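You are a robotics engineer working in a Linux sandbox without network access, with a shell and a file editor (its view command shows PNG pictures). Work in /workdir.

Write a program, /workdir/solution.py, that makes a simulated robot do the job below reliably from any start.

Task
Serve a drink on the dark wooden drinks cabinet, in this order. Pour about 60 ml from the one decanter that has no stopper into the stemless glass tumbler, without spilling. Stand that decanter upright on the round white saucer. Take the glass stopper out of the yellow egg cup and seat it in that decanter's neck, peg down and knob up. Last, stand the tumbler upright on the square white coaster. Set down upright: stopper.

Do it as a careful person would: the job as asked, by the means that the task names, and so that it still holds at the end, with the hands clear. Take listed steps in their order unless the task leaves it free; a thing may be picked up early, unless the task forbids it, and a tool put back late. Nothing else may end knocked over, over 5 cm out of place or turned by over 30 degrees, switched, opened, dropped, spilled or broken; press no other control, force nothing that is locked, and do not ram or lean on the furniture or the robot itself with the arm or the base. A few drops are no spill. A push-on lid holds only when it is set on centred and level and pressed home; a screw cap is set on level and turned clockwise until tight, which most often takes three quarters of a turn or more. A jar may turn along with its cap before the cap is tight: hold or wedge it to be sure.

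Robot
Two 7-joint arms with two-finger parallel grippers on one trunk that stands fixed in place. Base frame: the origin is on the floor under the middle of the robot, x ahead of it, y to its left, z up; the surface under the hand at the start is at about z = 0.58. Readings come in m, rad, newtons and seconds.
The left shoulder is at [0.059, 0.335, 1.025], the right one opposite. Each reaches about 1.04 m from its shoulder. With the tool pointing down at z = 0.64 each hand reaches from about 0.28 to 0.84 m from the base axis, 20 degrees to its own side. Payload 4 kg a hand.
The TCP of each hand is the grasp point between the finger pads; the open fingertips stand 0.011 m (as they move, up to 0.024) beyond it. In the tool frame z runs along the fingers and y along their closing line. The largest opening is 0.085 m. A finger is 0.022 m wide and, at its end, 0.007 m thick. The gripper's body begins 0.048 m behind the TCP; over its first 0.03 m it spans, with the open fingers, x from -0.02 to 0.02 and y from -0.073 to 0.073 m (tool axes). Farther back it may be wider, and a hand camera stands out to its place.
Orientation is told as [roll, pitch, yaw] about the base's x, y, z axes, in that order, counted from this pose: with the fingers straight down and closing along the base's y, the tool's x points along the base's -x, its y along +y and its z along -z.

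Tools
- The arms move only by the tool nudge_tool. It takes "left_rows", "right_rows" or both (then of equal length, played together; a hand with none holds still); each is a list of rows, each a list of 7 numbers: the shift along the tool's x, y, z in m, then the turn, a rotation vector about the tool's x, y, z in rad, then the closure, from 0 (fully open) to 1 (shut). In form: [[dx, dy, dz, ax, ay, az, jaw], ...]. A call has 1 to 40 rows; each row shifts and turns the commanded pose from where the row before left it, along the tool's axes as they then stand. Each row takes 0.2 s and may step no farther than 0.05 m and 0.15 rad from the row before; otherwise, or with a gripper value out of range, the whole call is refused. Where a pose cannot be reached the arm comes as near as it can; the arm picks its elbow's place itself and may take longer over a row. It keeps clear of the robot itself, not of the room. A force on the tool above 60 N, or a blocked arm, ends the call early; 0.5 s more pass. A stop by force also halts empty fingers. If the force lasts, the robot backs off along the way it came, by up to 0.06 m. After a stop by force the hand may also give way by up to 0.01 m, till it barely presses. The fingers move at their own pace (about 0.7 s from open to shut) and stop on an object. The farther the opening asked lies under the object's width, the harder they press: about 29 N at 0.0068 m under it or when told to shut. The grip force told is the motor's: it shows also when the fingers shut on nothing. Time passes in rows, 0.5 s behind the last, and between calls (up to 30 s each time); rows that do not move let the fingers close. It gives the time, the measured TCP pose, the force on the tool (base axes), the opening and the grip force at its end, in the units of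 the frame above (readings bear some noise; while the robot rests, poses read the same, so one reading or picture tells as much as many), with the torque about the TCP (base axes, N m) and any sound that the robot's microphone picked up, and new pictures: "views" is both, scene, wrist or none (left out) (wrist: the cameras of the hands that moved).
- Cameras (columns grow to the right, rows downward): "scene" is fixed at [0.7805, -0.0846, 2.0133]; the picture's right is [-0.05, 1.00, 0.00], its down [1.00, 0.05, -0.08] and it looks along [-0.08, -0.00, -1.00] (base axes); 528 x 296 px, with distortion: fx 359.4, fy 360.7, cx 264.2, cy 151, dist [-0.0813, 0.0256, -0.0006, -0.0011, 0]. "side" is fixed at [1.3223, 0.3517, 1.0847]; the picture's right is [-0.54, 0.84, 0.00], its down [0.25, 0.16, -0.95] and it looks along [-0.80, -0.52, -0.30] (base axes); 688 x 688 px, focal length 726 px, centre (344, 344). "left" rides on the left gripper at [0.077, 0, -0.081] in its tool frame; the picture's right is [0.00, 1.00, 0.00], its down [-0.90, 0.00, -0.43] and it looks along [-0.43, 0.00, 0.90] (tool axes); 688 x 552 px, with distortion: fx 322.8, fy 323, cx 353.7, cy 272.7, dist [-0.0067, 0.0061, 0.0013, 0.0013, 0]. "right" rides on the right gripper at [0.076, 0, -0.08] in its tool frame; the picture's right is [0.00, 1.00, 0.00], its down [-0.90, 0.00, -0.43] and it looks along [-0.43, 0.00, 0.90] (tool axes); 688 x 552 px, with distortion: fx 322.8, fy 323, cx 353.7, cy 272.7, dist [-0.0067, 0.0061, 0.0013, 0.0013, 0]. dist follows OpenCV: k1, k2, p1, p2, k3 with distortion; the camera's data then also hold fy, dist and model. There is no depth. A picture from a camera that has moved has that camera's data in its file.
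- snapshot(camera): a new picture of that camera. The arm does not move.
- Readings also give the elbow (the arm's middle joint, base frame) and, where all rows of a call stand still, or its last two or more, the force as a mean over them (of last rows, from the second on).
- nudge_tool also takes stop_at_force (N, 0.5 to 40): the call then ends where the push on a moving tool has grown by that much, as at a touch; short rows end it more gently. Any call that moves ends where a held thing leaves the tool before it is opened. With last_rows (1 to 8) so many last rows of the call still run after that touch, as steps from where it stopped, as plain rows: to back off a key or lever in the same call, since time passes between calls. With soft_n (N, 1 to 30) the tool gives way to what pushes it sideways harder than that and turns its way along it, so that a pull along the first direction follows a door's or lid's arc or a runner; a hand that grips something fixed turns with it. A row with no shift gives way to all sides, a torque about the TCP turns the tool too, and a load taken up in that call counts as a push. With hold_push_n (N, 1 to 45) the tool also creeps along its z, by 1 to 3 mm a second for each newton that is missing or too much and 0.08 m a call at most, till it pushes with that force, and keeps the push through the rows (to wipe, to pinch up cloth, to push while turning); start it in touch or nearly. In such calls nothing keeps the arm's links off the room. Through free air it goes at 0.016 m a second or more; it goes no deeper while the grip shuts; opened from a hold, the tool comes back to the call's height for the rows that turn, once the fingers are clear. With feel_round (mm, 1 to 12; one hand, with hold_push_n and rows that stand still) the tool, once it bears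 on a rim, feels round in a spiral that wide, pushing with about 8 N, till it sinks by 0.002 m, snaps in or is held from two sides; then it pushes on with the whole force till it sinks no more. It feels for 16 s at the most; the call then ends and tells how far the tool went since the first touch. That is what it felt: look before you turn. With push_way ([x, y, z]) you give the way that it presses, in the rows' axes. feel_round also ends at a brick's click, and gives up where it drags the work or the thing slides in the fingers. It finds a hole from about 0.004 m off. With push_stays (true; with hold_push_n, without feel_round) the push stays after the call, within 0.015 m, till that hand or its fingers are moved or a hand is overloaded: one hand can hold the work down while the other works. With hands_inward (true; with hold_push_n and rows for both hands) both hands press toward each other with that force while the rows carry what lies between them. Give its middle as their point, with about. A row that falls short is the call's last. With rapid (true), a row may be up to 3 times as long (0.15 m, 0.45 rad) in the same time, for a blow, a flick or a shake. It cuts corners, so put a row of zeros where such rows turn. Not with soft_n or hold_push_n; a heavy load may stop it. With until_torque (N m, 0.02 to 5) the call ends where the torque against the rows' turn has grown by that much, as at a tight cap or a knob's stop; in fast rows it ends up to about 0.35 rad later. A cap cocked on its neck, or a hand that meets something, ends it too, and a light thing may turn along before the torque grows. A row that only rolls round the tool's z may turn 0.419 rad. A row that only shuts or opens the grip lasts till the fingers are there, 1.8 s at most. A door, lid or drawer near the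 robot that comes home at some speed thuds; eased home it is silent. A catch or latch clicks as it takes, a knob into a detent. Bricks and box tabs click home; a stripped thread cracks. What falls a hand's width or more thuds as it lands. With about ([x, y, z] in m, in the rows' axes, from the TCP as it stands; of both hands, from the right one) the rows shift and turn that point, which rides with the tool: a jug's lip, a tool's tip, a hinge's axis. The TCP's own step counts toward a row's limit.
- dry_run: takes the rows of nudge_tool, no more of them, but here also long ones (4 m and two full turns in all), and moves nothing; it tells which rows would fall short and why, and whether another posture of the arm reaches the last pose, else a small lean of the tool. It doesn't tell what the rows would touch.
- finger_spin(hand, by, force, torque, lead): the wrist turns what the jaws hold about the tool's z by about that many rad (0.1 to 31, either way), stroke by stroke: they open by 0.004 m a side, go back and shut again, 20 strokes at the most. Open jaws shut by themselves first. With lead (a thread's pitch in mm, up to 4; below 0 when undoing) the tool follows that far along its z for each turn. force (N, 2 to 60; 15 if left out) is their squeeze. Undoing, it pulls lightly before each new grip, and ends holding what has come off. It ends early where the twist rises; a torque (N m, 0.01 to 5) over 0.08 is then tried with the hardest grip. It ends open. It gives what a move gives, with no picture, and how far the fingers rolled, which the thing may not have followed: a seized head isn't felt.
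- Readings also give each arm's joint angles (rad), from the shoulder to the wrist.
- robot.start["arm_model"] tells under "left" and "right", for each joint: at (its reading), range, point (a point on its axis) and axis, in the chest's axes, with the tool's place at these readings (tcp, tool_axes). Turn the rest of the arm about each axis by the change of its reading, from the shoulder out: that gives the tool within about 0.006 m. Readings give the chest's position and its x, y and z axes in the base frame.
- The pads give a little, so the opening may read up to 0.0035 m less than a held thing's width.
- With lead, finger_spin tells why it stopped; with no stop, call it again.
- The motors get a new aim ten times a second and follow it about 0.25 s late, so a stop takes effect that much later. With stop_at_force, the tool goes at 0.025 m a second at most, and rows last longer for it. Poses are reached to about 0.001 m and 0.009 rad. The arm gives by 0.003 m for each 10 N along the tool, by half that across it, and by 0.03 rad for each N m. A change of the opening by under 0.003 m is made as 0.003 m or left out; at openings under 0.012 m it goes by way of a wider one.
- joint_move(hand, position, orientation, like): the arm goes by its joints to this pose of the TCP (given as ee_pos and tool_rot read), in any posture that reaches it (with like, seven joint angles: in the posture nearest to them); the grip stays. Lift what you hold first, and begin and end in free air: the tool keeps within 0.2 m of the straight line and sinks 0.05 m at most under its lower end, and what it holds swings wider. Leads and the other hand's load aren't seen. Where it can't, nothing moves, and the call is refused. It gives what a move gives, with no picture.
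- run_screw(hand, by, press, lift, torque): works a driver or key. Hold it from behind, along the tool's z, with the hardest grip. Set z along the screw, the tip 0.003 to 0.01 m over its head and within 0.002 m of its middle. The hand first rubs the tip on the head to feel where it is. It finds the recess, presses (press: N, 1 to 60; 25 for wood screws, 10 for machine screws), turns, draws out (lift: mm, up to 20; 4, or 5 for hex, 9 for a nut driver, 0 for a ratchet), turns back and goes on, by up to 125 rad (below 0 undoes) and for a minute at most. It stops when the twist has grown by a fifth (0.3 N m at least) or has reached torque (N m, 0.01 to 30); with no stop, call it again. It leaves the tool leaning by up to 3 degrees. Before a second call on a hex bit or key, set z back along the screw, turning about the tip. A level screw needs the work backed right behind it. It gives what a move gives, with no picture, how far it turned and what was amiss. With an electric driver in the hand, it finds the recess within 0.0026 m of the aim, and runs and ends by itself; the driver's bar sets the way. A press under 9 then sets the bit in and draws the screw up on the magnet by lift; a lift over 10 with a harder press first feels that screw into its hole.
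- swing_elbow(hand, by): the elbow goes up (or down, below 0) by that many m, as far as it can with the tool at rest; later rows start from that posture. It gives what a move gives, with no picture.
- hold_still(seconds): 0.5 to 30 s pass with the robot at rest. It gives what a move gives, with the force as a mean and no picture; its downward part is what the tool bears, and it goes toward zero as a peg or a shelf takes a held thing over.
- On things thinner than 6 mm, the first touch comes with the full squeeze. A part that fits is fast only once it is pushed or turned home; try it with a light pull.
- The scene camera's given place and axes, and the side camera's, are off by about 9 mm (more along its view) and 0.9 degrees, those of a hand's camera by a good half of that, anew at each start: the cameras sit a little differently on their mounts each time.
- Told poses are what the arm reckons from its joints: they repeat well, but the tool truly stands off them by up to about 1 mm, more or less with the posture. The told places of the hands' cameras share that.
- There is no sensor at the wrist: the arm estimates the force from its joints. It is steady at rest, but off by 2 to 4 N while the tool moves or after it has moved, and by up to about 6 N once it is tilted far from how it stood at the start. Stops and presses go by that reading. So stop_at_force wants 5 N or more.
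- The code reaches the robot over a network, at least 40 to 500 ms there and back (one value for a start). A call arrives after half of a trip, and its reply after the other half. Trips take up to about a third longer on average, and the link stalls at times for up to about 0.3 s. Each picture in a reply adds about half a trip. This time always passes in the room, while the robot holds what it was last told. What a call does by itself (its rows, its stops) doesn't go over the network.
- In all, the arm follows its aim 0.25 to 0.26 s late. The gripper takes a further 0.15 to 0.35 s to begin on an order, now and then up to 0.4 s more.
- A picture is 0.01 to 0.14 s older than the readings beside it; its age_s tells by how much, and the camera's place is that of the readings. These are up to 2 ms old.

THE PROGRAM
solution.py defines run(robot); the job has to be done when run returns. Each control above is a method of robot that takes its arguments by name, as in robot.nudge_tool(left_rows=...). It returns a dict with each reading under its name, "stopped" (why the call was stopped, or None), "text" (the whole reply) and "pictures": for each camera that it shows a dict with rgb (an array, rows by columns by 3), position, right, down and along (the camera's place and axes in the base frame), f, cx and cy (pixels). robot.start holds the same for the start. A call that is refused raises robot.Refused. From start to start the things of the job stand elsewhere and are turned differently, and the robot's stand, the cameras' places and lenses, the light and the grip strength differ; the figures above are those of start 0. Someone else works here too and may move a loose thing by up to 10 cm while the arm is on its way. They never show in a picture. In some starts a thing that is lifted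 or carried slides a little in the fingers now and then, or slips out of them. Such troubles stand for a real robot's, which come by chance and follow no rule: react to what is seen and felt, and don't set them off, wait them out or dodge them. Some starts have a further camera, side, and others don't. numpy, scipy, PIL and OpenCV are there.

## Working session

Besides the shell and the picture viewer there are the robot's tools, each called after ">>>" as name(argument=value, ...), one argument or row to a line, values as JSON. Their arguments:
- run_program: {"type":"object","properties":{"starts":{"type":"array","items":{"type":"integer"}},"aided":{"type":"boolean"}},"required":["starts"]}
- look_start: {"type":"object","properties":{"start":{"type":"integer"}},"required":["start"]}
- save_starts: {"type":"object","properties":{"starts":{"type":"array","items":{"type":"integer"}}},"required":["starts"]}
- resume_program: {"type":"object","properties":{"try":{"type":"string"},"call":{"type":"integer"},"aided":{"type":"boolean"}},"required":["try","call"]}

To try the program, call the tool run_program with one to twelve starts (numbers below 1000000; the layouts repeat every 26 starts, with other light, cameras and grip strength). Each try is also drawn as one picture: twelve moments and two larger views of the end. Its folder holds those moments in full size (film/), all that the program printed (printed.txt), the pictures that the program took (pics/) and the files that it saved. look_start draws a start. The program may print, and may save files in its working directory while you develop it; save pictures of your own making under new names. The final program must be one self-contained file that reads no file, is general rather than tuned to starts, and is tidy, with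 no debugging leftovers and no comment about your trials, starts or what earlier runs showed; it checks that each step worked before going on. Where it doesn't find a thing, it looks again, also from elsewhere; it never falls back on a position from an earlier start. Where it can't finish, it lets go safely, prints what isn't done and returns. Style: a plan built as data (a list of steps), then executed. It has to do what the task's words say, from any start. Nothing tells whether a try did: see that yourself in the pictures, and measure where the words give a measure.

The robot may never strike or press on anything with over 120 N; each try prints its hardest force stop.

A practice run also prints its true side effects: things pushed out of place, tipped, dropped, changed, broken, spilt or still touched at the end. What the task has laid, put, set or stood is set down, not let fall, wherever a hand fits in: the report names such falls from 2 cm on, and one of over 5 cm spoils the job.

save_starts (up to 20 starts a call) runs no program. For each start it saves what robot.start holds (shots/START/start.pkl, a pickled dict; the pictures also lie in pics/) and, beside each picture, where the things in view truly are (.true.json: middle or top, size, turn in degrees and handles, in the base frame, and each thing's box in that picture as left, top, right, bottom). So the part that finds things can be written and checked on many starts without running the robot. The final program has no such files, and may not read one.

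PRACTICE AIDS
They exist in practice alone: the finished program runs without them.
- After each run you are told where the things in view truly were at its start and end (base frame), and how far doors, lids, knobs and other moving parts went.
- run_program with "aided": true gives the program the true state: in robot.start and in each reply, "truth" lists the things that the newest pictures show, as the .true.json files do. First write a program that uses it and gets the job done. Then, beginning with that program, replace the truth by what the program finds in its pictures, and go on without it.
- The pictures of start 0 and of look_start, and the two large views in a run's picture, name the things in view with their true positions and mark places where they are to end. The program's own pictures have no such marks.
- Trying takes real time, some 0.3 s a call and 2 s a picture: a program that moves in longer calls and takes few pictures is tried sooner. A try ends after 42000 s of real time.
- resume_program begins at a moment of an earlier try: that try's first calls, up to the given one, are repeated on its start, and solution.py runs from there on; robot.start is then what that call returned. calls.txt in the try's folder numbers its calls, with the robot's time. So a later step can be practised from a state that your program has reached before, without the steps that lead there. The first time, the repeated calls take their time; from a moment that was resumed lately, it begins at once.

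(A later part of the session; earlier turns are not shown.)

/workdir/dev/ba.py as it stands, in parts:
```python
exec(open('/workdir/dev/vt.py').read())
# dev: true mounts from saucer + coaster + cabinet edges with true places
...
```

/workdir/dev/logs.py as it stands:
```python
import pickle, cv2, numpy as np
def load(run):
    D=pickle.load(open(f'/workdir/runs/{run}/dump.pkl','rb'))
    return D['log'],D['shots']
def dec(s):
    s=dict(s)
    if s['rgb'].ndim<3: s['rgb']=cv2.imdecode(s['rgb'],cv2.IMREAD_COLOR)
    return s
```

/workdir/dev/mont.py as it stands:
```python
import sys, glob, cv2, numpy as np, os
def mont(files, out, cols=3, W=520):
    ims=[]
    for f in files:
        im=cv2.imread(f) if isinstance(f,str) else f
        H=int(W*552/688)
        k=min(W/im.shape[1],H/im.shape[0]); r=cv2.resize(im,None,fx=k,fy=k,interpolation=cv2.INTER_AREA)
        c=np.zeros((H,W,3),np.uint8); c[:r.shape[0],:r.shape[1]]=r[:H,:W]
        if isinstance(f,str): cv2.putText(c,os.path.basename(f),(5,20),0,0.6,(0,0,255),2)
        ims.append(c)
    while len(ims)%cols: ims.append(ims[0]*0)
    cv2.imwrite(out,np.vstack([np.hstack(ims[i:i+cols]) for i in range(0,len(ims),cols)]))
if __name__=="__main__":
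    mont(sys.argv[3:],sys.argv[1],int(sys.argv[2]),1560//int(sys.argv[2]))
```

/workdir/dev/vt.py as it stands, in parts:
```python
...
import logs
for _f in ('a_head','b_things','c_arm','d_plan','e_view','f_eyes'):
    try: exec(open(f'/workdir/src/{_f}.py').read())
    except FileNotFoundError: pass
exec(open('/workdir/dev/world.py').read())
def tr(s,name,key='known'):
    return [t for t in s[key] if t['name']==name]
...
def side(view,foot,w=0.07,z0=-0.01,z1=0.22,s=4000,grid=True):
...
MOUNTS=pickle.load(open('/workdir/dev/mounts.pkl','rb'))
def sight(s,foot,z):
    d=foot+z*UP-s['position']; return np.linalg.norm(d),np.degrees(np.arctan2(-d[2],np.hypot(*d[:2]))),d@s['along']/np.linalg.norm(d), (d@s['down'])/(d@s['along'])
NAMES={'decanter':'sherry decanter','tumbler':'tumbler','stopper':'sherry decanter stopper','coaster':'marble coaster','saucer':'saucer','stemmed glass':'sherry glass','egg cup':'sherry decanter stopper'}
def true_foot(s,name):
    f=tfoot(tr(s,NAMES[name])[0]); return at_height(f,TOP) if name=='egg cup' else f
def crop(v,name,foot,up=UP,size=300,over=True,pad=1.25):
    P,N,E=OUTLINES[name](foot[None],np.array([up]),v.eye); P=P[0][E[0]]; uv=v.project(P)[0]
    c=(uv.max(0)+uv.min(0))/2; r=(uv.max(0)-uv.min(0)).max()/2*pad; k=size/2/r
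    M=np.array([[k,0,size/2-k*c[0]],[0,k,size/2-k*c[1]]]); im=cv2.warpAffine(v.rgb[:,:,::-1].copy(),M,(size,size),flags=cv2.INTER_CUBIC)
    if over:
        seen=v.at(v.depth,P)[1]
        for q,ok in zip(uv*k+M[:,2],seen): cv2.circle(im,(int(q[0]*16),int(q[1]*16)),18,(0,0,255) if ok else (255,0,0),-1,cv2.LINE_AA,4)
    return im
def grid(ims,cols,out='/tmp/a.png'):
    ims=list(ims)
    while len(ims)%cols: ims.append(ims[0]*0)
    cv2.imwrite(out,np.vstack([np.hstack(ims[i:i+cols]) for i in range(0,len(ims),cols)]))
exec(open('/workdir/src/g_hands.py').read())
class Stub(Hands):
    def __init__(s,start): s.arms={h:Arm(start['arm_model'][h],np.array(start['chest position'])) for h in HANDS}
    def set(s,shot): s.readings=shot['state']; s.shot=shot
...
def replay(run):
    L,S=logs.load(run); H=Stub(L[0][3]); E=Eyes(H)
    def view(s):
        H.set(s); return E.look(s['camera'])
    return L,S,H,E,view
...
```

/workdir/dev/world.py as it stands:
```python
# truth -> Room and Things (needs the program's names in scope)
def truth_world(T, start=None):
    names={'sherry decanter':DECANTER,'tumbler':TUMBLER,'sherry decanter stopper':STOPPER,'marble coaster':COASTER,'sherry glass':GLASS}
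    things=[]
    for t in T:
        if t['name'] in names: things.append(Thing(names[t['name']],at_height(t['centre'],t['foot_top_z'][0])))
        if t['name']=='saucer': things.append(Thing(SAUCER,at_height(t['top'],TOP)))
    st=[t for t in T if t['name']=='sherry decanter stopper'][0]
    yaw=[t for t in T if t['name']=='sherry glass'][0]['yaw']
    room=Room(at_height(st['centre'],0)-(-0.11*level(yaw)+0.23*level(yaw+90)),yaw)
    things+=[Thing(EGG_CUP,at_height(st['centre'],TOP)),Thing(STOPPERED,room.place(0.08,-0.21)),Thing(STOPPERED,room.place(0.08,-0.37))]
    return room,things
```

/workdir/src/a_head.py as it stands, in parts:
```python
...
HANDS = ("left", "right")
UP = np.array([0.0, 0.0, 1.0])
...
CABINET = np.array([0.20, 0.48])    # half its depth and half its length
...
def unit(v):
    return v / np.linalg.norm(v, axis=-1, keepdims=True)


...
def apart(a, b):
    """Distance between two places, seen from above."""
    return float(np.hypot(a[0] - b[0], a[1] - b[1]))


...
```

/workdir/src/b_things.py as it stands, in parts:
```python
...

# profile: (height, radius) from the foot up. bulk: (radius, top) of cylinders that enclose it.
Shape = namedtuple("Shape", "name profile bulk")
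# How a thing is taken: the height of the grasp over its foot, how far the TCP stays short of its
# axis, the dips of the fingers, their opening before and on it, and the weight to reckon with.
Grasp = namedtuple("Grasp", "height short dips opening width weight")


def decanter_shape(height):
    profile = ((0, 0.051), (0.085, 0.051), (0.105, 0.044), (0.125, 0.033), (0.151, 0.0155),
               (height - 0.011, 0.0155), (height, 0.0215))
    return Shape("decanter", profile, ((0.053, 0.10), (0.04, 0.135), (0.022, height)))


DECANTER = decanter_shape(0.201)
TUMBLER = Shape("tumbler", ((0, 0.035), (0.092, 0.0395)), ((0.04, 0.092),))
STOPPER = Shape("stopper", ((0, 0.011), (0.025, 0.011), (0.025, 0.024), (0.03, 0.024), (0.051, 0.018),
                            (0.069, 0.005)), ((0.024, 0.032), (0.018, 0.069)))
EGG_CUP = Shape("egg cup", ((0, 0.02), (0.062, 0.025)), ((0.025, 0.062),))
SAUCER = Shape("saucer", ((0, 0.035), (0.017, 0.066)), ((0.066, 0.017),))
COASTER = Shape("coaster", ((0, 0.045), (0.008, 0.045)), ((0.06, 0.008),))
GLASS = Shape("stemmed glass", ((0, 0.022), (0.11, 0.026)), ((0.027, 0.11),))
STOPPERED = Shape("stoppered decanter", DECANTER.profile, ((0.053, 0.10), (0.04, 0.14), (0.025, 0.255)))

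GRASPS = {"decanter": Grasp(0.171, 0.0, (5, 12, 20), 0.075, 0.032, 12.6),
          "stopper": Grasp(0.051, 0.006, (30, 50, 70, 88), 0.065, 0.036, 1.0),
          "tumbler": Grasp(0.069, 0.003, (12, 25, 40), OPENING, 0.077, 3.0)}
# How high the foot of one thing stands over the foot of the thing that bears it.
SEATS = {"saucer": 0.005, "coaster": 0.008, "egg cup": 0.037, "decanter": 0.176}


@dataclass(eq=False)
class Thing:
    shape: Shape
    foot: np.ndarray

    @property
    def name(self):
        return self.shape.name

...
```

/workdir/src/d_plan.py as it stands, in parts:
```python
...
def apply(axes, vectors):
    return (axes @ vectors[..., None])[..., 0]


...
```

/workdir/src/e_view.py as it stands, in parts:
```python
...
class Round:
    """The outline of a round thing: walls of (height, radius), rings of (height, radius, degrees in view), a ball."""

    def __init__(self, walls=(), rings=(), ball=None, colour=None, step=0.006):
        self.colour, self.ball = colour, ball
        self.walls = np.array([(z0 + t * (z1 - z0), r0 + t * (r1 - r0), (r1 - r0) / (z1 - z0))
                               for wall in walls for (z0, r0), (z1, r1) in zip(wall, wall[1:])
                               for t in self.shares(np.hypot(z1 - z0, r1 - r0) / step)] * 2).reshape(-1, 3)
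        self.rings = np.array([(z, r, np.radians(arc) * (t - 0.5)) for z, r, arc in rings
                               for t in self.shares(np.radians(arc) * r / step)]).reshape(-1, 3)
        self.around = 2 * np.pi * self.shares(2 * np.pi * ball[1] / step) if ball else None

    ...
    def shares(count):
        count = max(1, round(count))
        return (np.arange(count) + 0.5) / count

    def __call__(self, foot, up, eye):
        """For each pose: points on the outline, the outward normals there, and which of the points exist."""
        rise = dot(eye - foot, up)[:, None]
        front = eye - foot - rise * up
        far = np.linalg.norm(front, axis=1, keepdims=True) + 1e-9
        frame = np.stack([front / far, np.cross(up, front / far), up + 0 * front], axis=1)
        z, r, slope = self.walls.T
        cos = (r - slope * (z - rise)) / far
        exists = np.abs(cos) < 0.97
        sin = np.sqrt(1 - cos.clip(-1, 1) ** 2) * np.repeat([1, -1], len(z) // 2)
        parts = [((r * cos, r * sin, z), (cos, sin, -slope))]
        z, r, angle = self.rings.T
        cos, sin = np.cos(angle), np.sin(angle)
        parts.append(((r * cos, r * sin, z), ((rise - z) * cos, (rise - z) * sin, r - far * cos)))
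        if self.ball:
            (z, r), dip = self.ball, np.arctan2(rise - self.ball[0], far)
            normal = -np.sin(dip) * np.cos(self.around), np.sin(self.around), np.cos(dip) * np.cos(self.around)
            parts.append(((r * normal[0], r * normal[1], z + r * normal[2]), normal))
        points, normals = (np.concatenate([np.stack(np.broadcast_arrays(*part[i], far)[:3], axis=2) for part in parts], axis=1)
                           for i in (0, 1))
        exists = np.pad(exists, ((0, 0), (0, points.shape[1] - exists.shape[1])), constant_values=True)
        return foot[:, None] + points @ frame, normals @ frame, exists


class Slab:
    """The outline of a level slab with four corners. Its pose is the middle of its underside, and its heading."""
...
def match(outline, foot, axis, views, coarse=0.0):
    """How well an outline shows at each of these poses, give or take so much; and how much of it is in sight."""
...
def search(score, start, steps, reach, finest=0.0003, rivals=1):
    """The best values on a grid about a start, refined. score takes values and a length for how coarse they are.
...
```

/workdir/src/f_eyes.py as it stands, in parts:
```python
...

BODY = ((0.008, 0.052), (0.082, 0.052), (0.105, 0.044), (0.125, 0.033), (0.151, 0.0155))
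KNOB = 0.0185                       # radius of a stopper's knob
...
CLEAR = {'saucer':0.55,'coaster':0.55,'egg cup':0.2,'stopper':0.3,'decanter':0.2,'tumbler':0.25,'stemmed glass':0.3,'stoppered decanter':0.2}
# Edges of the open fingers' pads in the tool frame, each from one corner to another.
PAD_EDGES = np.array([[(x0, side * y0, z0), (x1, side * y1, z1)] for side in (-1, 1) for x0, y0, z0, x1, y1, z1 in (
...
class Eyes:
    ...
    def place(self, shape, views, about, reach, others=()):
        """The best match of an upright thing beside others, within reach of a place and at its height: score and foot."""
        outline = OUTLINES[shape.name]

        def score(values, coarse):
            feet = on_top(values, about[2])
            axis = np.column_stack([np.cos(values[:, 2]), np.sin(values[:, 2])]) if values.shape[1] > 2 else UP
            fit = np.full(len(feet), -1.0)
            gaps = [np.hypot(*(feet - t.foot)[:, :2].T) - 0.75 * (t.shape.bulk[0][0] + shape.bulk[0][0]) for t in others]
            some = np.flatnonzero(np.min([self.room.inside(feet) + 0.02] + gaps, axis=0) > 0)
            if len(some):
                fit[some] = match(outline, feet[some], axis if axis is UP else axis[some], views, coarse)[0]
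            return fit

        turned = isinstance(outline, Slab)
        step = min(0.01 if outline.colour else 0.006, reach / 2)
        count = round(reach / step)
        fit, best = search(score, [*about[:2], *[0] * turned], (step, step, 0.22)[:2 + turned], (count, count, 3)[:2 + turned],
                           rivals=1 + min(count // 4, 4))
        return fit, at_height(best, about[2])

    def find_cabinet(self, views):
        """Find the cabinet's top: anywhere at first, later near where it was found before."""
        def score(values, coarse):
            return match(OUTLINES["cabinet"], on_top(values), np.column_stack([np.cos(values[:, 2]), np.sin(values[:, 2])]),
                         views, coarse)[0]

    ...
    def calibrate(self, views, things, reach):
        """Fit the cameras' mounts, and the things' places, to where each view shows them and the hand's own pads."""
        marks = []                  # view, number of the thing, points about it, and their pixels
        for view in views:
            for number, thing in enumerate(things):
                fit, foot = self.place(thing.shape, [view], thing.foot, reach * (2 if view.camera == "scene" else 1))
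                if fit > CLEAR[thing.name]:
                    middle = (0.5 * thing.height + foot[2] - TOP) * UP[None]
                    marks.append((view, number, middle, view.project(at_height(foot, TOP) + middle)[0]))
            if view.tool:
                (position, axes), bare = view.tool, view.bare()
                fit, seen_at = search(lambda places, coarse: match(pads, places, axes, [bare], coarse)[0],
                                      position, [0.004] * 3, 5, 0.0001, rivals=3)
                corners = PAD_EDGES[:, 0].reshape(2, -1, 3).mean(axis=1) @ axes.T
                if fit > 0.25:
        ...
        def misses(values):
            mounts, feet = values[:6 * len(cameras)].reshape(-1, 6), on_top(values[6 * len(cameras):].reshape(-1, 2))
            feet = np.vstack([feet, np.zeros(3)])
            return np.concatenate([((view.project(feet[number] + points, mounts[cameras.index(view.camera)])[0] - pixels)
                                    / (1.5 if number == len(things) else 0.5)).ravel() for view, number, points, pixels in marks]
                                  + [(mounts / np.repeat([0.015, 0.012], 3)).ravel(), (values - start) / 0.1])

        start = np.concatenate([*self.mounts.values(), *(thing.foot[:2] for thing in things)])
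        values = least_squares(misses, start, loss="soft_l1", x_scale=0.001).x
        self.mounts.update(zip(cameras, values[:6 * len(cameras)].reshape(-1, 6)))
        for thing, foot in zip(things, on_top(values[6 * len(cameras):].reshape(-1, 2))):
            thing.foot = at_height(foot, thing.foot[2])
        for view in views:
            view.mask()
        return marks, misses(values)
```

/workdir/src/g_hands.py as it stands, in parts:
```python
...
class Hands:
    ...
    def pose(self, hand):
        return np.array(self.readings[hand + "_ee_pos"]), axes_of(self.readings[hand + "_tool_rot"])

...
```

```bash
cd /workdir && mv src/e_view.py src/b_view.py && mv src/d_plan.py src/e_plan.py && mv src/c_arm.py src/d_arm.py && mv src/b_things.py src/c_things.py && mv src/f_eyes.py src/g_eyes.py && mv src/g_hands.py src/f_hands.py && python3 - <<'E'
s=open('src/c_things.py').read()
a=s.index('# profile: (height'); b=s.index('GRASPS = {')
s=s[:a]+'''# profile: (height, radius) from the foot up. bulk: (radius, top) of cylinders that enclose it.
# clear: how well its outline matches at least where it is in plain sight.
Shape = namedtuple("Shape", "name profile bulk outline clear")
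# How a thing is taken: the height of the grasp over its foot, how far the TCP stays short of its
# axis, the dips of the fingers, their opening before and on it, and the weight to reckon with.
Grasp = namedtuple("Grasp", "height short dips opening width weight")
KNOB = (0.05, 0.0185)               # height and radius of a stopper's knob
PEG = 0.025                         # length of its peg


def decanter_shape(height, stoppered):
    body = [(z * (height - 0.05) / 0.151, r) for z, r in (
        (0, 0.052), (0.082, 0.052), (0.105, 0.044), (0.125, 0.033), (0.151, 0.0155))]
    profile = (*body, (height - 0.014, 0.0155), (height, 0.0215))
    outline = Round([((0.008, 0.052), *profile[1:])], [(0.002, 0.048, 150), (height - 0.001, 0.021, 360)],
                    ball=(height - PEG + KNOB[0], KNOB[1]) if stoppered else None)
    bulk = ((0.053, 0.10), (0.04, 0.135), (0.025, height + 0.045) if stoppered else (0.022, height))
    return Shape("stoppered decanter" if stoppered else "decanter", profile, bulk, outline, 0.2)


DECANTER = decanter_shape(0.201, stoppered=False)
TUMBLER = Shape("tumbler", ((0, 0.0355), (0.092, 0.04)), ((0.04, 0.092),),
                Round([((0.002, 0.0355), (0.092, 0.04))], [(0.001, 0.0355, 160), (0.092, 0.039, 360)]), 0.22)
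STOPPER = Shape("stopper", ((0, 0.011), (PEG, 0.011), (PEG, 0.024), (0.03, 0.024), KNOB, (0.069, 0.005)),
                ((0.024, 0.032), (0.018, 0.069)), Round(rings=[(0.027, 0.024, 260)], ball=KNOB, step=0.004), 0.25)
EGG_CUP = Shape("egg cup", ((0, 0.022), (0.062, 0.025)), ((0.025, 0.062),),
                Round([((0.003, 0.0205), (0.017, 0.01), (0.032, 0.021), (0.045, 0.0245), (0.06, 0.025))],
                      [(0.003, 0.0205, 170), (0.045, 0.0235, 100)], colour="yellow", step=0.004), 0.15)
SAUCER = Shape("saucer", ((0, 0.035), (0.017, 0.066)), ((0.066, 0.017),),
               Round(rings=[(0.0135, 0.0664, 360)], colour="white", step=0.008), 0.5)
COASTER = Shape("coaster", ((0, 0.045), (0.008, 0.045)), ((0.06, 0.008),), Slab((0.0443, 0.0443), 0.0075, "white"), 0.5)
GLASS = Shape("stemmed glass", ((0, 0.026), (0.11, 0.026)), ((0.027, 0.11),),
              Round([((0.065, 0.021), (0.11, 0.025))], [(0.002, 0.026, 360), (0.11, 0.025, 360)]), 0.22)

'''+s[b:]
s=s.replace('0.065, 0.036, 1.0','0.065, 0.039, 1.0').replace('"saucer": 0.005','"saucer": 0.0065')
open('src/c_things.py','w').write(s)
s=open('src/g_eyes.py').read()
a=s.index('BODY = (('); b=s.index('# Edges of the open')
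s=s[:a]+'CABINET_TOP = Slab(CABINET, 0.0, "wood", step=0.03)\n'+s[b:]
s=s.replace('OUTLINES["cabinet"]','CABINET_TOP').replace('OUTLINES[shape.name]','shape.outline').replace('CLEAR[thing.name]','thing.shape.clear')
s=s.replace('        return marks, misses(values)\n','')
s+='''
    def find_decanter(self, views, others):
        """The clearest decanter beside the others, of whatever height: its match, how well a knob matches on it, itself."""
        _, about = self.place(decanter_shape(0.19, False), views, self.room.place(0, 0), CABINET[1] + 0.05, others)
        fit, foot, height = max(((*self.place(decanter_shape(height, False), views, about, 0.006), height)
                                 for height in np.arange(0.171, 0.225, 0.005)), key=lambda found: found[0])
        knobs = foot + (height - PEG + np.linspace(-0.004, 0.006, 6))[:, None] * UP
        knob = match(Round(ball=KNOB, step=0.004), knobs, UP, views, 0.002)[0].max()
        return fit, knob, Thing(decanter_shape(height, True), foot)

    def find_all(self, views):
        """Everything on the cabinet, from views that cover its top."""
        def find(shape):
            fit, foot = self.place(shape, views, self.room.place(0, 0), CABINET[1] + 0.05, things)
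            return fit, Thing(shape, foot)

        things = []
        for shape in (SAUCER, COASTER, EGG_CUP):
            things.append(find(shape)[1])
        self.calibrate(views, things, 0.03)
        self.find_cabinet(views)
        openness = {}
        while len(things) < 12:
            fit, knob, thing = self.find_decanter(views, things)
            if fit < thing.shape.clear:
                break
            things.append(thing)
            openness[thing] = self.place(DECANTER, views, thing.foot, 0.006)[0] - knob
        print(openness.values())
        if max(openness.values(), default=0) > 0.1:
            max(openness, key=openness.get).shape = DECANTER
        for shape, most in ((TUMBLER, 1), (GLASS, 8)):
            for _ in range(most):
                fit, thing = find(shape)
                if fit < shape.clear:
                    break
                things.append(thing)
        things.append(Thing(STOPPER, self.place(STOPPER, views, things[2].foot + SEATS["egg cup"] * UP, 0.012)[1]))
        self.calibrate(views, [t for t in things if t.shape is not EGG_CUP], 0.008)
        return things
'''
open('src/g_eyes.py','w').write(s)
s=open('dev/vt.py').read()
a=s.index("for _f in"); b=s.index("exec(open('/workdir/dev/world")
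s=s[:a]+"import glob\nfor _f in sorted(glob.glob('/workdir/src/[a-g]_*.py')): exec(compile(open(_f).read(),_f,'exec'))\nSTOPPERED=decanter_shape(0.21,True)\nSHAPES={x.name:x for x in (DECANTER,TUMBLER,STOPPER,EGG_CUP,SAUCER,COASTER,GLASS)}\n"+s[b:]
s=s.replace("exec(open('/workdir/src/g_hands.py').read())\n","").replace("OUTLINES[name]","SHAPES[name].outline")
s+='''
def surveyed(run):
    L,S,H,E,view=replay(run); sv=[s for s in S if 'survey' in s['tag'] and s['camera'] in HANDS]
    scene=view(S[0]); V=[view(s) for s in sv]; E.find_cabinet([scene]); things=E.find_all(V+[scene])
    return L,S,H,E,view,things
'''
open('dev/vt.py','w').write(s)
E
cat > /tmp/t.py <<'E'
exec(open('/workdir/dev/vt.py').read())
np.set_printoptions(suppress=True,linewidth=200)
rows=[]
for run in sys.argv[1:]:
    L,S,H,E,view,things=surveyed(run); print(run,[t.name[:9] for t in things])
    for i,s in enumerate(S):
        if 'confirm' not in s['tag']: continue
        v=view(s); held=[h for h in HANDS if s['state'][h+'_grip_force']>10]
        for t in things:
            if t.name in NAMES and t.shape is not GLASS: t.foot=true_foot(s,t.name) if t.shape is not EGG_CUP else t.foot
        for t in things:
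            if held and apart(t.foot,s['state'][held[0]+'_ee_pos'])<0.03 and t.name in GRASPS: continue
            if t.shape is STOPPER and t.foot[2]>0.7 and held: continue
            c=match(t.shape.outline,t.foot[None],np.array([1.,0,0]) if t.shape is COASTER else UP,[v])[1][0]
            if c<0.2: continue
            f,p=E.place(t.shape,[v],t.foot,0.008)
            f2,p2=E.place(t.shape,[v],t.foot,0.11,[Thing(GLASS._replace(bulk=((0.02-t.shape.bulk[0][0],0),)),t.foot)]+[o for o in things if o is not t and apart(o.foot,t.foot)>0.03])
            rows.append((run,i,s['tag'][:22],t.name,c,f,*(1000*(p-t.foot)[:2]),f2,apart(p2,t.foot),*sight(s,t.foot,0)[:2]))
pickle.dump(rows,open(f'/tmp/rows_{sys.argv[1]}.pkl','wb'))
E
cat > /tmp/u.py <<'E'
import pickle,glob,numpy as np
np.set_printoptions(suppress=True,linewidth=200,precision=2)
R=sum([pickle.load(open(f,'rb')) for f in glob.glob('/tmp/rows_*.pkl')],[])
for n in sorted({r[3] for r in R}):
    r=[x for x in R if x[3]==n]; A=np.array([x[4:] for x in r]); g=A[:,0]>0.6
    print(n,len(r),'good',g.sum(),'fit pct',np.percentile(A[g,1],[0,5,25,50]),'err',np.percentile(np.hypot(A[g,2],A[g,3]),[50,75,90,100]),'else',np.percentile(A[:,4],[50,90,100]))
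    for x in r:
        if x[8]>x[5]+0.02: print('    ',x[0][4:],x[1],x[2],np.array(x[4:]))
E
time (python3 /tmp/t.py 008_start0 008_start2 & python3 /tmp/t.py 008_start3 008_start7; wait); python3 /tmp/u.py | cut -c1-150 | awk '/^ /{if(++n>7)next} /^[a-z]/{n=0} 1'
```

```text
dict_values([np.float64(0.32118817152882345), np.float64(-0.007602559397933362), np.float64(-0.11284507516543701)])
008_start0 ['saucer', 'coaster', 'egg cup', 'decanter', 'stoppered', 'stoppered', 'tumbler', 'stemmed g', 'stemmed g', 'stemmed g', 'stopper']
dict_values([np.float64(0.16361264559975688), np.float64(0.05266637502323468), np.float64(0.003585392445586616)])
008_start2 ['saucer', 'coaster', 'egg cup', 'decanter', 'stoppered', 'stoppered', 'tumbler', 'stemmed g', 'stemmed g', 'stemmed g', 'stopper']
dict_values([np.float64(0.24233316625476262), np.float64(0.034105593573996784), np.float64(-0.011463424566248298)])
008_start3 ['saucer', 'coaster', 'egg cup', 'decanter', 'stoppered', 'stoppered', 'tumbler', 'stemmed g', 'stemmed g', 'stemmed g', 'stopper']
dict_values([np.float64(0.265458470060052), np.float64(0.01189529811018622), np.float64(-0.06465272197902738)])
008_start7 ['saucer', 'coaster', 'egg cup', 'decanter', 'stoppered', 'stoppered', 'tumbler', 'stemmed g', 'stemmed g', 'stemmed g', 'stopper']
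coaster 66 good 44 fit pct [0.11 0.33 0.56 0.71] err [ 2.    3.31  7.9  13.73] else [0.35 0.45 0.7 ]
     start3 41 confirm/put/move/stand [ 0.2   0.22  7.45  3.11  0.25  0.03  0.31 87.87]
     start0 16 confirm/pour [  1.     0.64  -0.58 -13.72   0.7    0.02   0.51  28.27]
     start0 44 confirm/put/move/stand [ 1.    0.11 -6.91 -2.12  0.19  0.04  0.51 34.5 ]
decanter 88 good 70 fit pct [0.01 0.18 0.24 0.29] err [ 3.37  5.44 10.02 17.09] else [0.2  0.29 0.31]
     start3 18 confirm/pour [  0.39  -1.   -19.44 -19.44   0.16   0.16   0.23  13.47]
     start7 26 confirm/pour [ 0.93  0.06 17.04  1.3   0.1   0.08  0.31 23.46]
     start7 85 confirm/put/move/stand [ 0.83  0.19  4.    4.39  0.21  0.02  0.48 45.03]
     start7 86 confirm/put/move/stand [ 0.83  0.18  3.79  3.09  0.2   0.02  0.48 45.03]
     start0 19 confirm/pour [  0.53   0.14  19.13 -13.48   0.17   0.02   0.33  21.73]
     start0 51 confirm/take/move/stan [ 0.31  0.29 -3.63 -1.72  0.31  0.02  0.41 44.29]
     start2 16 confirm/pour [  0.61   0.01  -2.25 -11.01   0.22   0.09   0.46  29.52]
egg cup 79 good 63 fit pct [0.17 0.21 0.25 0.28] err [3.45 4.78 5.9  8.51] else [0.13 0.19 0.32]
     start7 66 confirm/put/move/stand [  0.44   0.   -19.44 -19.44   0.08   0.12   1.1   84.78]
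     start7 67 confirm/put/move/stand [  0.58   0.   -19.44  19.44   0.06   0.11   1.1   84.78]
saucer 102 good 81 fit pct [0.14 0.29 0.43 0.49] err [ 2.2   3.29  6.06 14.67] else [0.11 0.17 0.63]
stemmed glass 154 good 111 fit pct [0.09 0.22 0.3  0.37] err [ 1.82  3.51  8.92 25.65] else [0.18 0.29 0.42]
     start3 16 confirm/pour [  1.     0.1  -19.25 -16.95   0.14   0.14   0.72  12.96]
     start7 24 confirm/pour [  1.     0.09  -3.6  -13.04   0.2    0.09   0.68  19.51]
     start7 53 confirm/take/move/stan [ 0.22  0.18 -0.61  5.23  0.22  0.04  0.49 35.77]
     start7 66 confirm/put/move/stand [ 1.    0.25  0.16 -1.09  0.27  0.07  1.3  57.48]
     start7 67 confirm/put/move/stand [ 1.    0.25  0.37 -0.77  0.29  0.06  1.3  57.48]
     start0 16 confirm/pour [ 0.57  0.1   5.17 10.15  0.3   0.04  0.79 17.71]
     start0 44 confirm/put/move/stand [  1.     0.09 -10.05  -3.29   0.17   0.04   0.62  27.99]
stopper 64 good 54 fit pct [0.08 0.25 0.39 0.43] err [ 2.09  3.77 12.4  18.77] else [0.19 0.32 0.39]
     start2 13 confirm/pour [ 0.45  0.18  2.37  0.03  0.22  0.12  0.4  30.37]
     start2 67 confirm/take/move/stan [ 1.    0.31  2.01  1.59  0.37  0.1   0.32 52.92]
     start2 69 confirm/take/move/stan [ 1.    0.31  2.46  1.83  0.37  0.1   0.32 52.93]
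stoppered decanter 99 good 54 fit pct [0.08 0.12 0.2  0.23] err [ 4.75  7.39 13.01 25.63] else [0.21 0.26 0.32]
     start3 48 confirm/put/move/stand [  0.44   0.14  -7.65 -12.37   0.18   0.12   0.69  25.03]
     start3 53 confirm/put/move/stand [  0.27   0.12 -10.01  -8.75   0.19   0.09   0.46  40.46]
     start3 63 confirm/put/move/stand [ 0.3   0.17 -0.84 -2.44  0.21  0.06  0.5  52.06]
     start7 55 confirm/put/move/stand [ 0.22  0.1  -4.22  8.66  0.19  0.05  0.67 21.32]
     start7 86 confirm/put/move/stand [ 0.31  0.14  2.14  5.29  0.16  0.04  0.35 82.92]
     start7 90 confirm/put/move/stand [ 0.31  0.14  2.14  5.41  0.16  0.04  0.35 82.92]
     start0 44 confirm/put/move/stand [ 0.34  0.04 11.58 -4.76  0.13  0.04  0.82 20.81]
tumbler 88 good 76 fit pct [0.21 0.25 0.31 0.36] err [1.99 2.78 4.98 6.81] else [0.18 0.23 0.3 ]
real	0m47.507s
user	1m27.454s
sys	0m2.104s
```

```bash
cd /workdir && python3 - <<'E'
exec(open('/workdir/dev/vt.py').read())
import mont
L,S=logs.load('008_start3')
mont.mont([logs.dec(S[i])['rgb'][:,:,::-1] for i in (50,51,52,56,57,58,61,62,63,68,72,73)],'/tmp/a.png',4,450)
E
```

```text
(no output)
```

View /tmp/a.png

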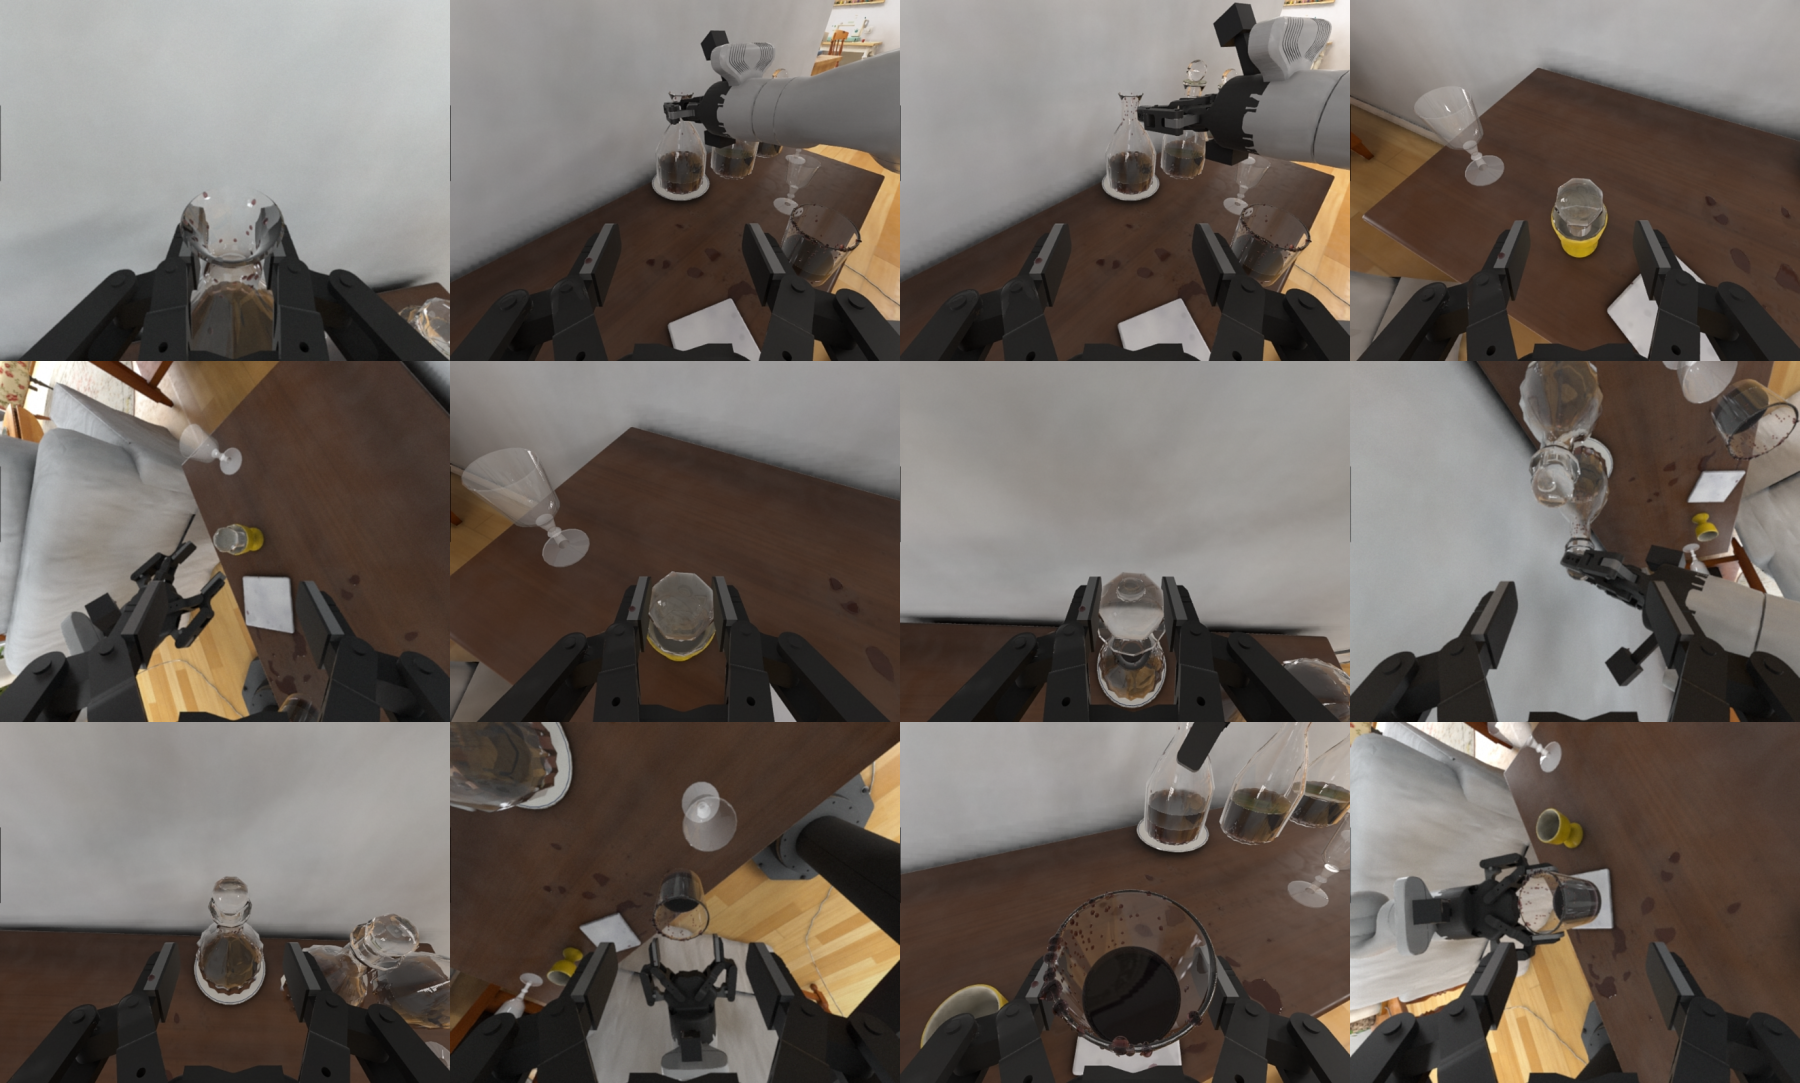

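```bash
cd /workdir && python3 - <<'E'
s=open('src/g_eyes.py').read()
s+='''
    def see_in_hand(self, hold, views):
        """Correct how a held thing sits in the fingers, where it may have slid or swung. Returns how well it matches."""
        position, axes = self.hands.pose(hold.hand)
        closing = np.array([0.0, 1.0, 0.0])
        across = unit(np.cross(closing, hold.up))

        def seats(values):
            swing = Rotation.from_rotvec(values[:, 2:] @ [closing, across])
            return swing.apply(hold.foot + values[:, :2] @ [hold.up, across]), swing.apply(hold.up)

        def score(values, coarse):
            foot, up = seats(values)
            fit = match(hold.thing.shape.outline, position + foot @ axes.T, up @ axes.T, views, coarse)[0]
            return fit - 0.01 * np.linalg.norm(values / (0.008, 0.004, 0.08, 0.04), axis=1)

        fit, best = search(score, np.zeros(4), (0.003, 0.003, 0.03, 0.03), (5, 3, 5, 2), rivals=3)
        hold.foot, hold.up = (a[0] for a in seats(best[None]))
        return fit
'''
s=s.replace('''        knob = match(Round(ball=KNOB, step=0.004), knobs, UP, views, 0.002)[0].max()''','''        knob = match(Round(ball=(*KNOB, 200), step=0.004), knobs, UP, views, 0.002)[0].max()''')
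open('src/g_eyes.py','w').write(s)
s=open('src/b_view.py').read()
s=s.replace('''        self.around = 2 * np.pi * self.shares(2 * np.pi * ball[1] / step) if ball else None''','''        self.around = np.radians(ball[2]) * (self.shares(np.radians(ball[2]) * ball[1] / step) - 0.5) if ball else None''')
s=s.replace("(z, r), dip = self.ball, np.arctan2","(z, r, _), dip = self.ball, np.arctan2")
s=s.replace('''"""The outline of a round thing: walls of (height, radius), rings of (height, radius, degrees in view), a ball."""''','''"""The outline of a round thing: walls of (height, radius); rings and a ball of (height, radius, degrees in view)."""''')
open('src/b_view.py','w').write(s)
s=open('src/c_things.py').read()
s=s.replace("KNOB[0], KNOB[1]) if stoppered","KNOB[0], KNOB[1], 280) if stoppered").replace("ball=KNOB,","ball=(*KNOB, 360),")
open('src/c_things.py','w').write(s)
E
cat > /tmp/t.py <<'E'
exec(open('/workdir/dev/vt.py').read())
from types import SimpleNamespace as NS
np.set_printoptions(suppress=True,linewidth=200)
ims=[]
for run in sys.argv[1:]:
    L,S,H,E,view,things=surveyed(run); hold=None
    for i,s in enumerate(S):
        h=s['camera']
        if h not in HANDS or not s['tag'].startswith(('take','put','pour')) or s['state'][h+'_grip_force']<10: continue
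        w=s['state'][h+'_gripper_width']; name='decanter' if w<0.036 else 'stopper' if w<0.05 else 'tumbler'
        H.set(s); p,R=H.pose(h); T=tr(s,NAMES[name])[0]; t=Thing(SHAPES[name],true_foot(s,name))
        if s['tag'].startswith('take'): hold=NS(hand=h,thing=t,foot=(true_foot(S[i-1],name)-p)@R,up=UP@R); hold.foot[1]=0; V=[view(S[i])]
        else: V=[view(S[i-1]),view(S[i])]
        f=E.see_in_hand(hold,V); c=p+R@(hold.foot+hold.up*t.height/2)
        print(run[4:],i,s['tag'][:4],name,f'{f:.2f}','err(tool)',np.round(1000*(c-T['centre'])@R,1),'tilt',round(np.degrees(np.arccos((R@hold.up)[2])),1),T['tilt'])
        if len(V)>1: ims+=[crop(v,name,p+R@hold.foot,R@hold.up,size=220) for v in V]
grid(ims,8,f'/tmp/{sys.argv[1]}.png')
E
time (python3 /tmp/t.py 008_start0 008_start2 & python3 /tmp/t.py 008_start3 008_start7; wait) | sed 's/np.float64//g'; python3 -c "
import cv2,numpy as np
cv2.imwrite('/tmp/a.png',np.vstack([cv2.imread('/tmp/008_start0.png'),cv2.imread('/tmp/008_start3.png')]))"
```

```text
dict_values([(0.2365628148463549), (-0.015592666947618794), (0.00980687811405137)])
start3 14 take decanter 0.24 err(tool) [-0.3 -1.5 -1.8] tilt 2.6 0
start3 17 pour decanter 0.27 err(tool) [-2.3 -3.  -3.3] tilt 4.6 1
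start3 39 put/ decanter 0.19 err(tool) [ -3.9  -0.4 -11.3] tilt 3.9 6
start3 47 take decanter 0.25 err(tool) [ 1.7 -1.6 -0.5] tilt 1.2 0
start3 50 put/ decanter 0.27 err(tool) [-0.2  2.7  3.3] tilt 4.3 0
start3 58 take stopper 0.42 err(tool) [ 0.2 -1.3 -0.2] tilt 4.1 1
start3 61 put/ stopper 0.40 err(tool) [ 0.5 -1.6 -0.2] tilt 3.4 1
start3 69 take tumbler 0.30 err(tool) [-1.5 -0.2  2.8] tilt 0.9 0
start3 72 put/ tumbler 0.44 err(tool) [-0.4 -0.1  0.5] tilt 1.8 0
dict_values([(0.2194784802976405), (-0.019117998862528074), (-0.12870674290280965)])
start7 14 take tumbler 0.35 err(tool) [-2.3  1.   4.1] tilt 2.3 0
start7 15 put/ tumbler 0.41 err(tool) [-1.7  0.4  3.1] tilt 2.2 0
start7 23 take decanter 0.25 err(tool) [ 3.2 -1.9  0.3] tilt 2.2 0
start7 25 pour decanter 0.35 err(tool) [ 1.3 -2.4  2.6] tilt 2.2 1
start7 46 put/ decanter 0.12 err(tool) [-3.8 -2.4  8.8] tilt 1.5 0
start7 54 take decanter 0.21 err(tool) [4.3 0.1 8.3] tilt 5.3 0
start7 57 put/ decanter 0.33 err(tool) [-0.5  4.   1.7] tilt 3.2 0
start7 65 take stopper 0.47 err(tool) [ 4.1  0.7 -1.1] tilt 4.2 0
start7 68 put/ stopper 0.35 err(tool) [-2.6  0.3  4.1] tilt 2.8 0
start7 75 take tumbler 0.38 err(tool) [-4.5 -1.1  3.9] tilt 3.2 0
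start7 76 put/ tumbler 0.24 err(tool) [-4.5 -1.3  3.9] tilt 3.1 0
start7 84 take tumbler 0.39 err(tool) [-4.1 -0.8  4.6] tilt 3.2 0
start7 87 put/ tumbler 0.42 err(tool) [-0.2 -0.8 -1.4] tilt 1.1 0
dict_values([(0.29807872186929857), (-0.07297784023712278), (-0.20617033112194633)])
start0 15 take decanter 0.26 err(tool) [ 1.5 -5.9  4.9] tilt 3.3 0
start0 18 pour decanter 0.27 err(tool) [ 4.4 -3.6 -0.9] tilt 0.9 1
start0 46 put/ decanter 0.26 err(tool) [ 1.   2.4 -3.3] tilt 5.5 2
start0 54 take stopper 0.39 err(tool) [ 4.1 -3.2 -3.4] tilt 6.2 1
start0 57 put/ stopper 0.38 err(tool) [-1.9 -1.2  2.8] tilt 0.5 1
dict_values([(0.14484597651941702), (0.0132197818371666), (0.0025752688693508607)])
start2 12 take decanter 0.24 err(tool) [ 2.8 -0.6 -6.4] tilt 0.5 0
start2 15 pour decanter 0.30 err(tool) [1.3 0.5 0.4] tilt 1.2 0
start2 40 put/ decanter 0.27 err(tool) [ 0.9 -3.2  5.3] tilt 3.3 6
start2 48 take decanter 0.17 err(tool) [-0.6  3.5 -7.6] tilt 10.0 6
start2 51 put/ decanter 0.23 err(tool) [ 4.9  1.7 -0.3] tilt 3.8 5
start2 59 take stopper 0.38 err(tool) [ 1.8  1.1 -2.3] tilt 1.8 0
start2 62 put/ stopper 0.37 err(tool) [-0.3  0.4  1.1] tilt 2.9 0
start2 70 take tumbler 0.35 err(tool) [-1.5  1.1  4.9] tilt 2.6 0
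start2 73 put/ tumbler 0.38 err(tool) [-1.   0.9  1.1] tilt 1.1 0
real	0m28.044s
user	0m53.528s
sys	0m1.752s
```

View /tmp/a.png

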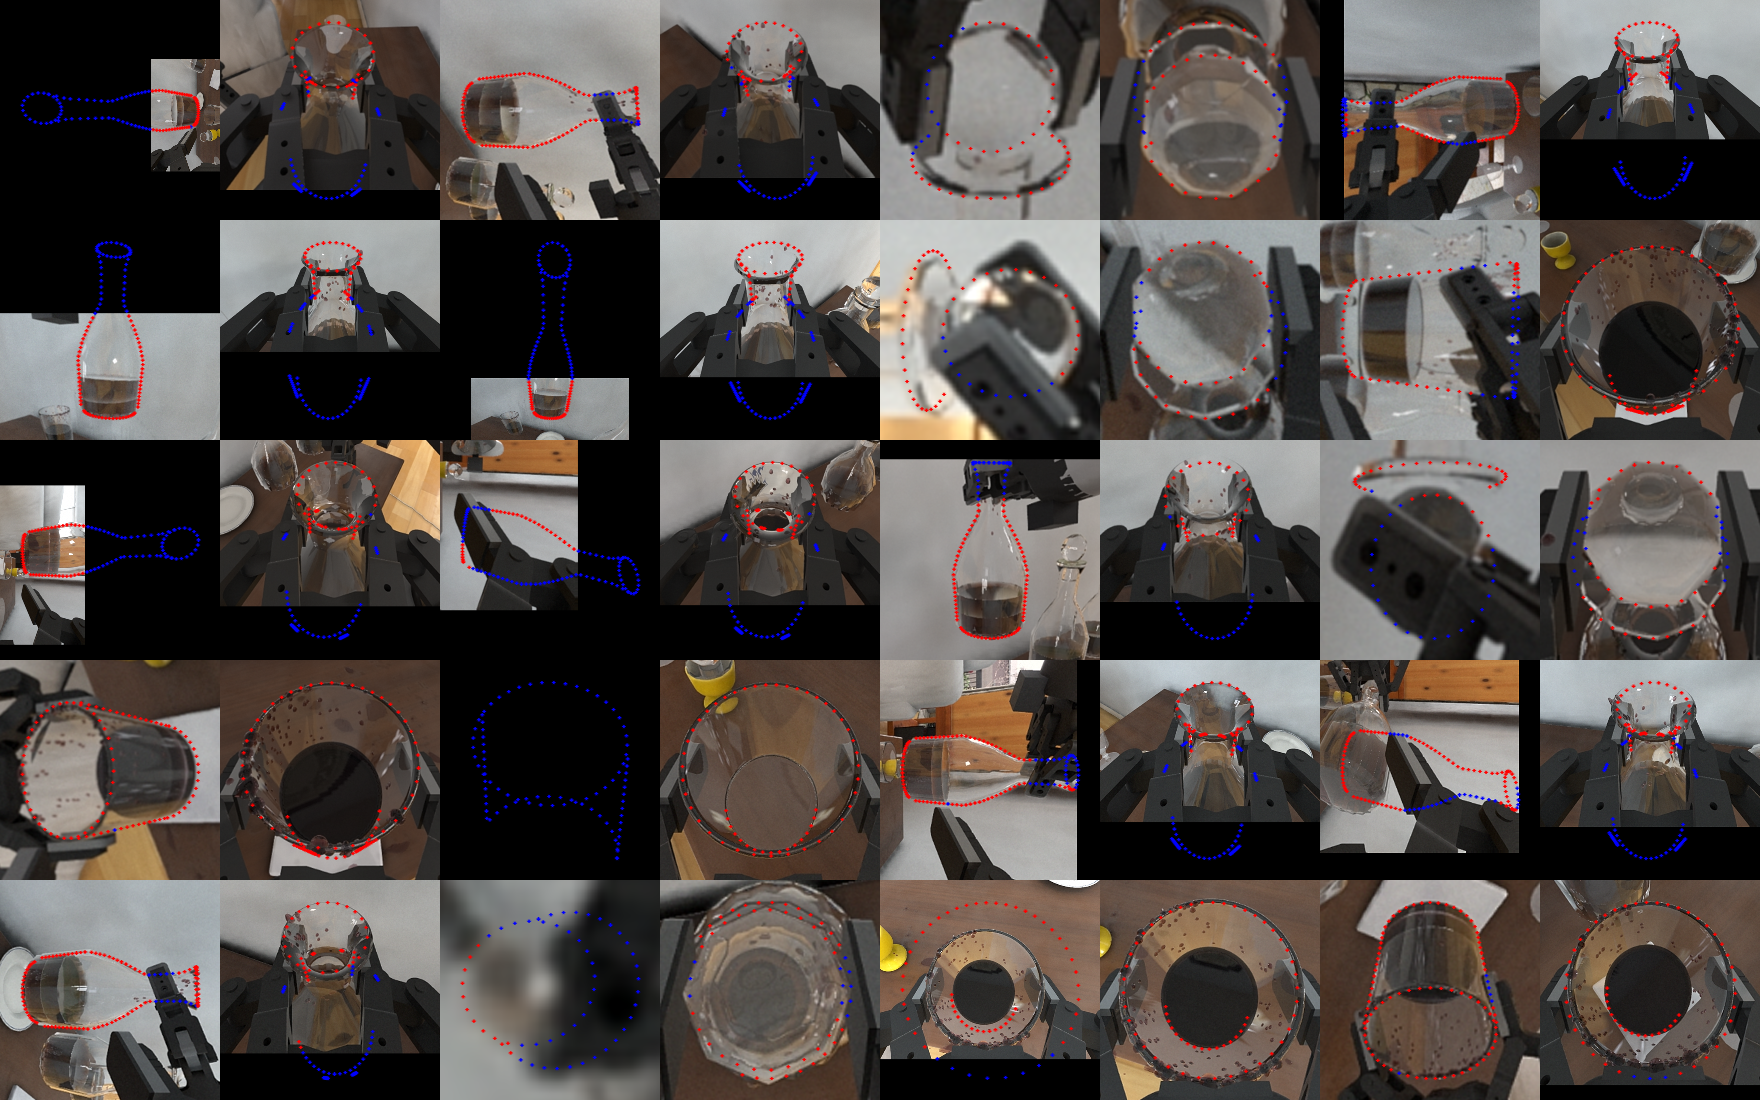

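```bash
cd /workdir && python3 - <<'E'
exec(open('/workdir/dev/vt.py').read())
ims=[]
for run in ('008_start3','008_start0','008_start2'):
    L,S,H,E,view=replay(run); E.mounts.update(MOUNTS[run])
    ms=[s for s in S if 'meter' in s['tag']]; w=ms[0]['camera']; ms=[s for s in ms if s['camera']==w]
    f=true_foot(ms[0],'tumbler')
    for s in ms[-9:-2]:
        v=view(s); ims.append(side(v,f,w=0.065,z0=-0.03,z1=0.19,s=2000,grid=False))
    print(run,sight(ms[0],f,0.03)[:2])
grid(ims,7)
E
tail -12 runs/008_start3/printed.txt | cut -c1-200
```

```text
008_start3 (np.float64(0.28116745899908124), np.float64(28.115429238241646))
008_start0 (np.float64(0.2804003031382099), np.float64(43.94820504423866))
008_start2 (np.float64(0.42065317067627106), np.float64(44.016997304973415))
move stopper left on decanter 0.53
in hand stopper shift [0.5 1.5 1.5] tilt 1 w 0.0394 38.9
touch stopper True [0.6 0.1 1. ] [-1.2, -1.5, -0.8]
done: seat the stopper in the decanter
move tumbler left on coaster 0.29
in hand tumbler shift [0.4 1.1 0.8] tilt 0 w 0.0779 39.2
move tumbler left on coaster 0.2
in hand tumbler shift [0.4 1.3 1. ] tilt 0 w 0.0779 38.4
touch tumbler True [ 0.9 -0.6  0.3] [-0.2, -2.9, -4.8]
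done: stand the tumbler on the coaster
done: take the hands clear
calls 206 pictures 76 t 451.0 cpu 41
```

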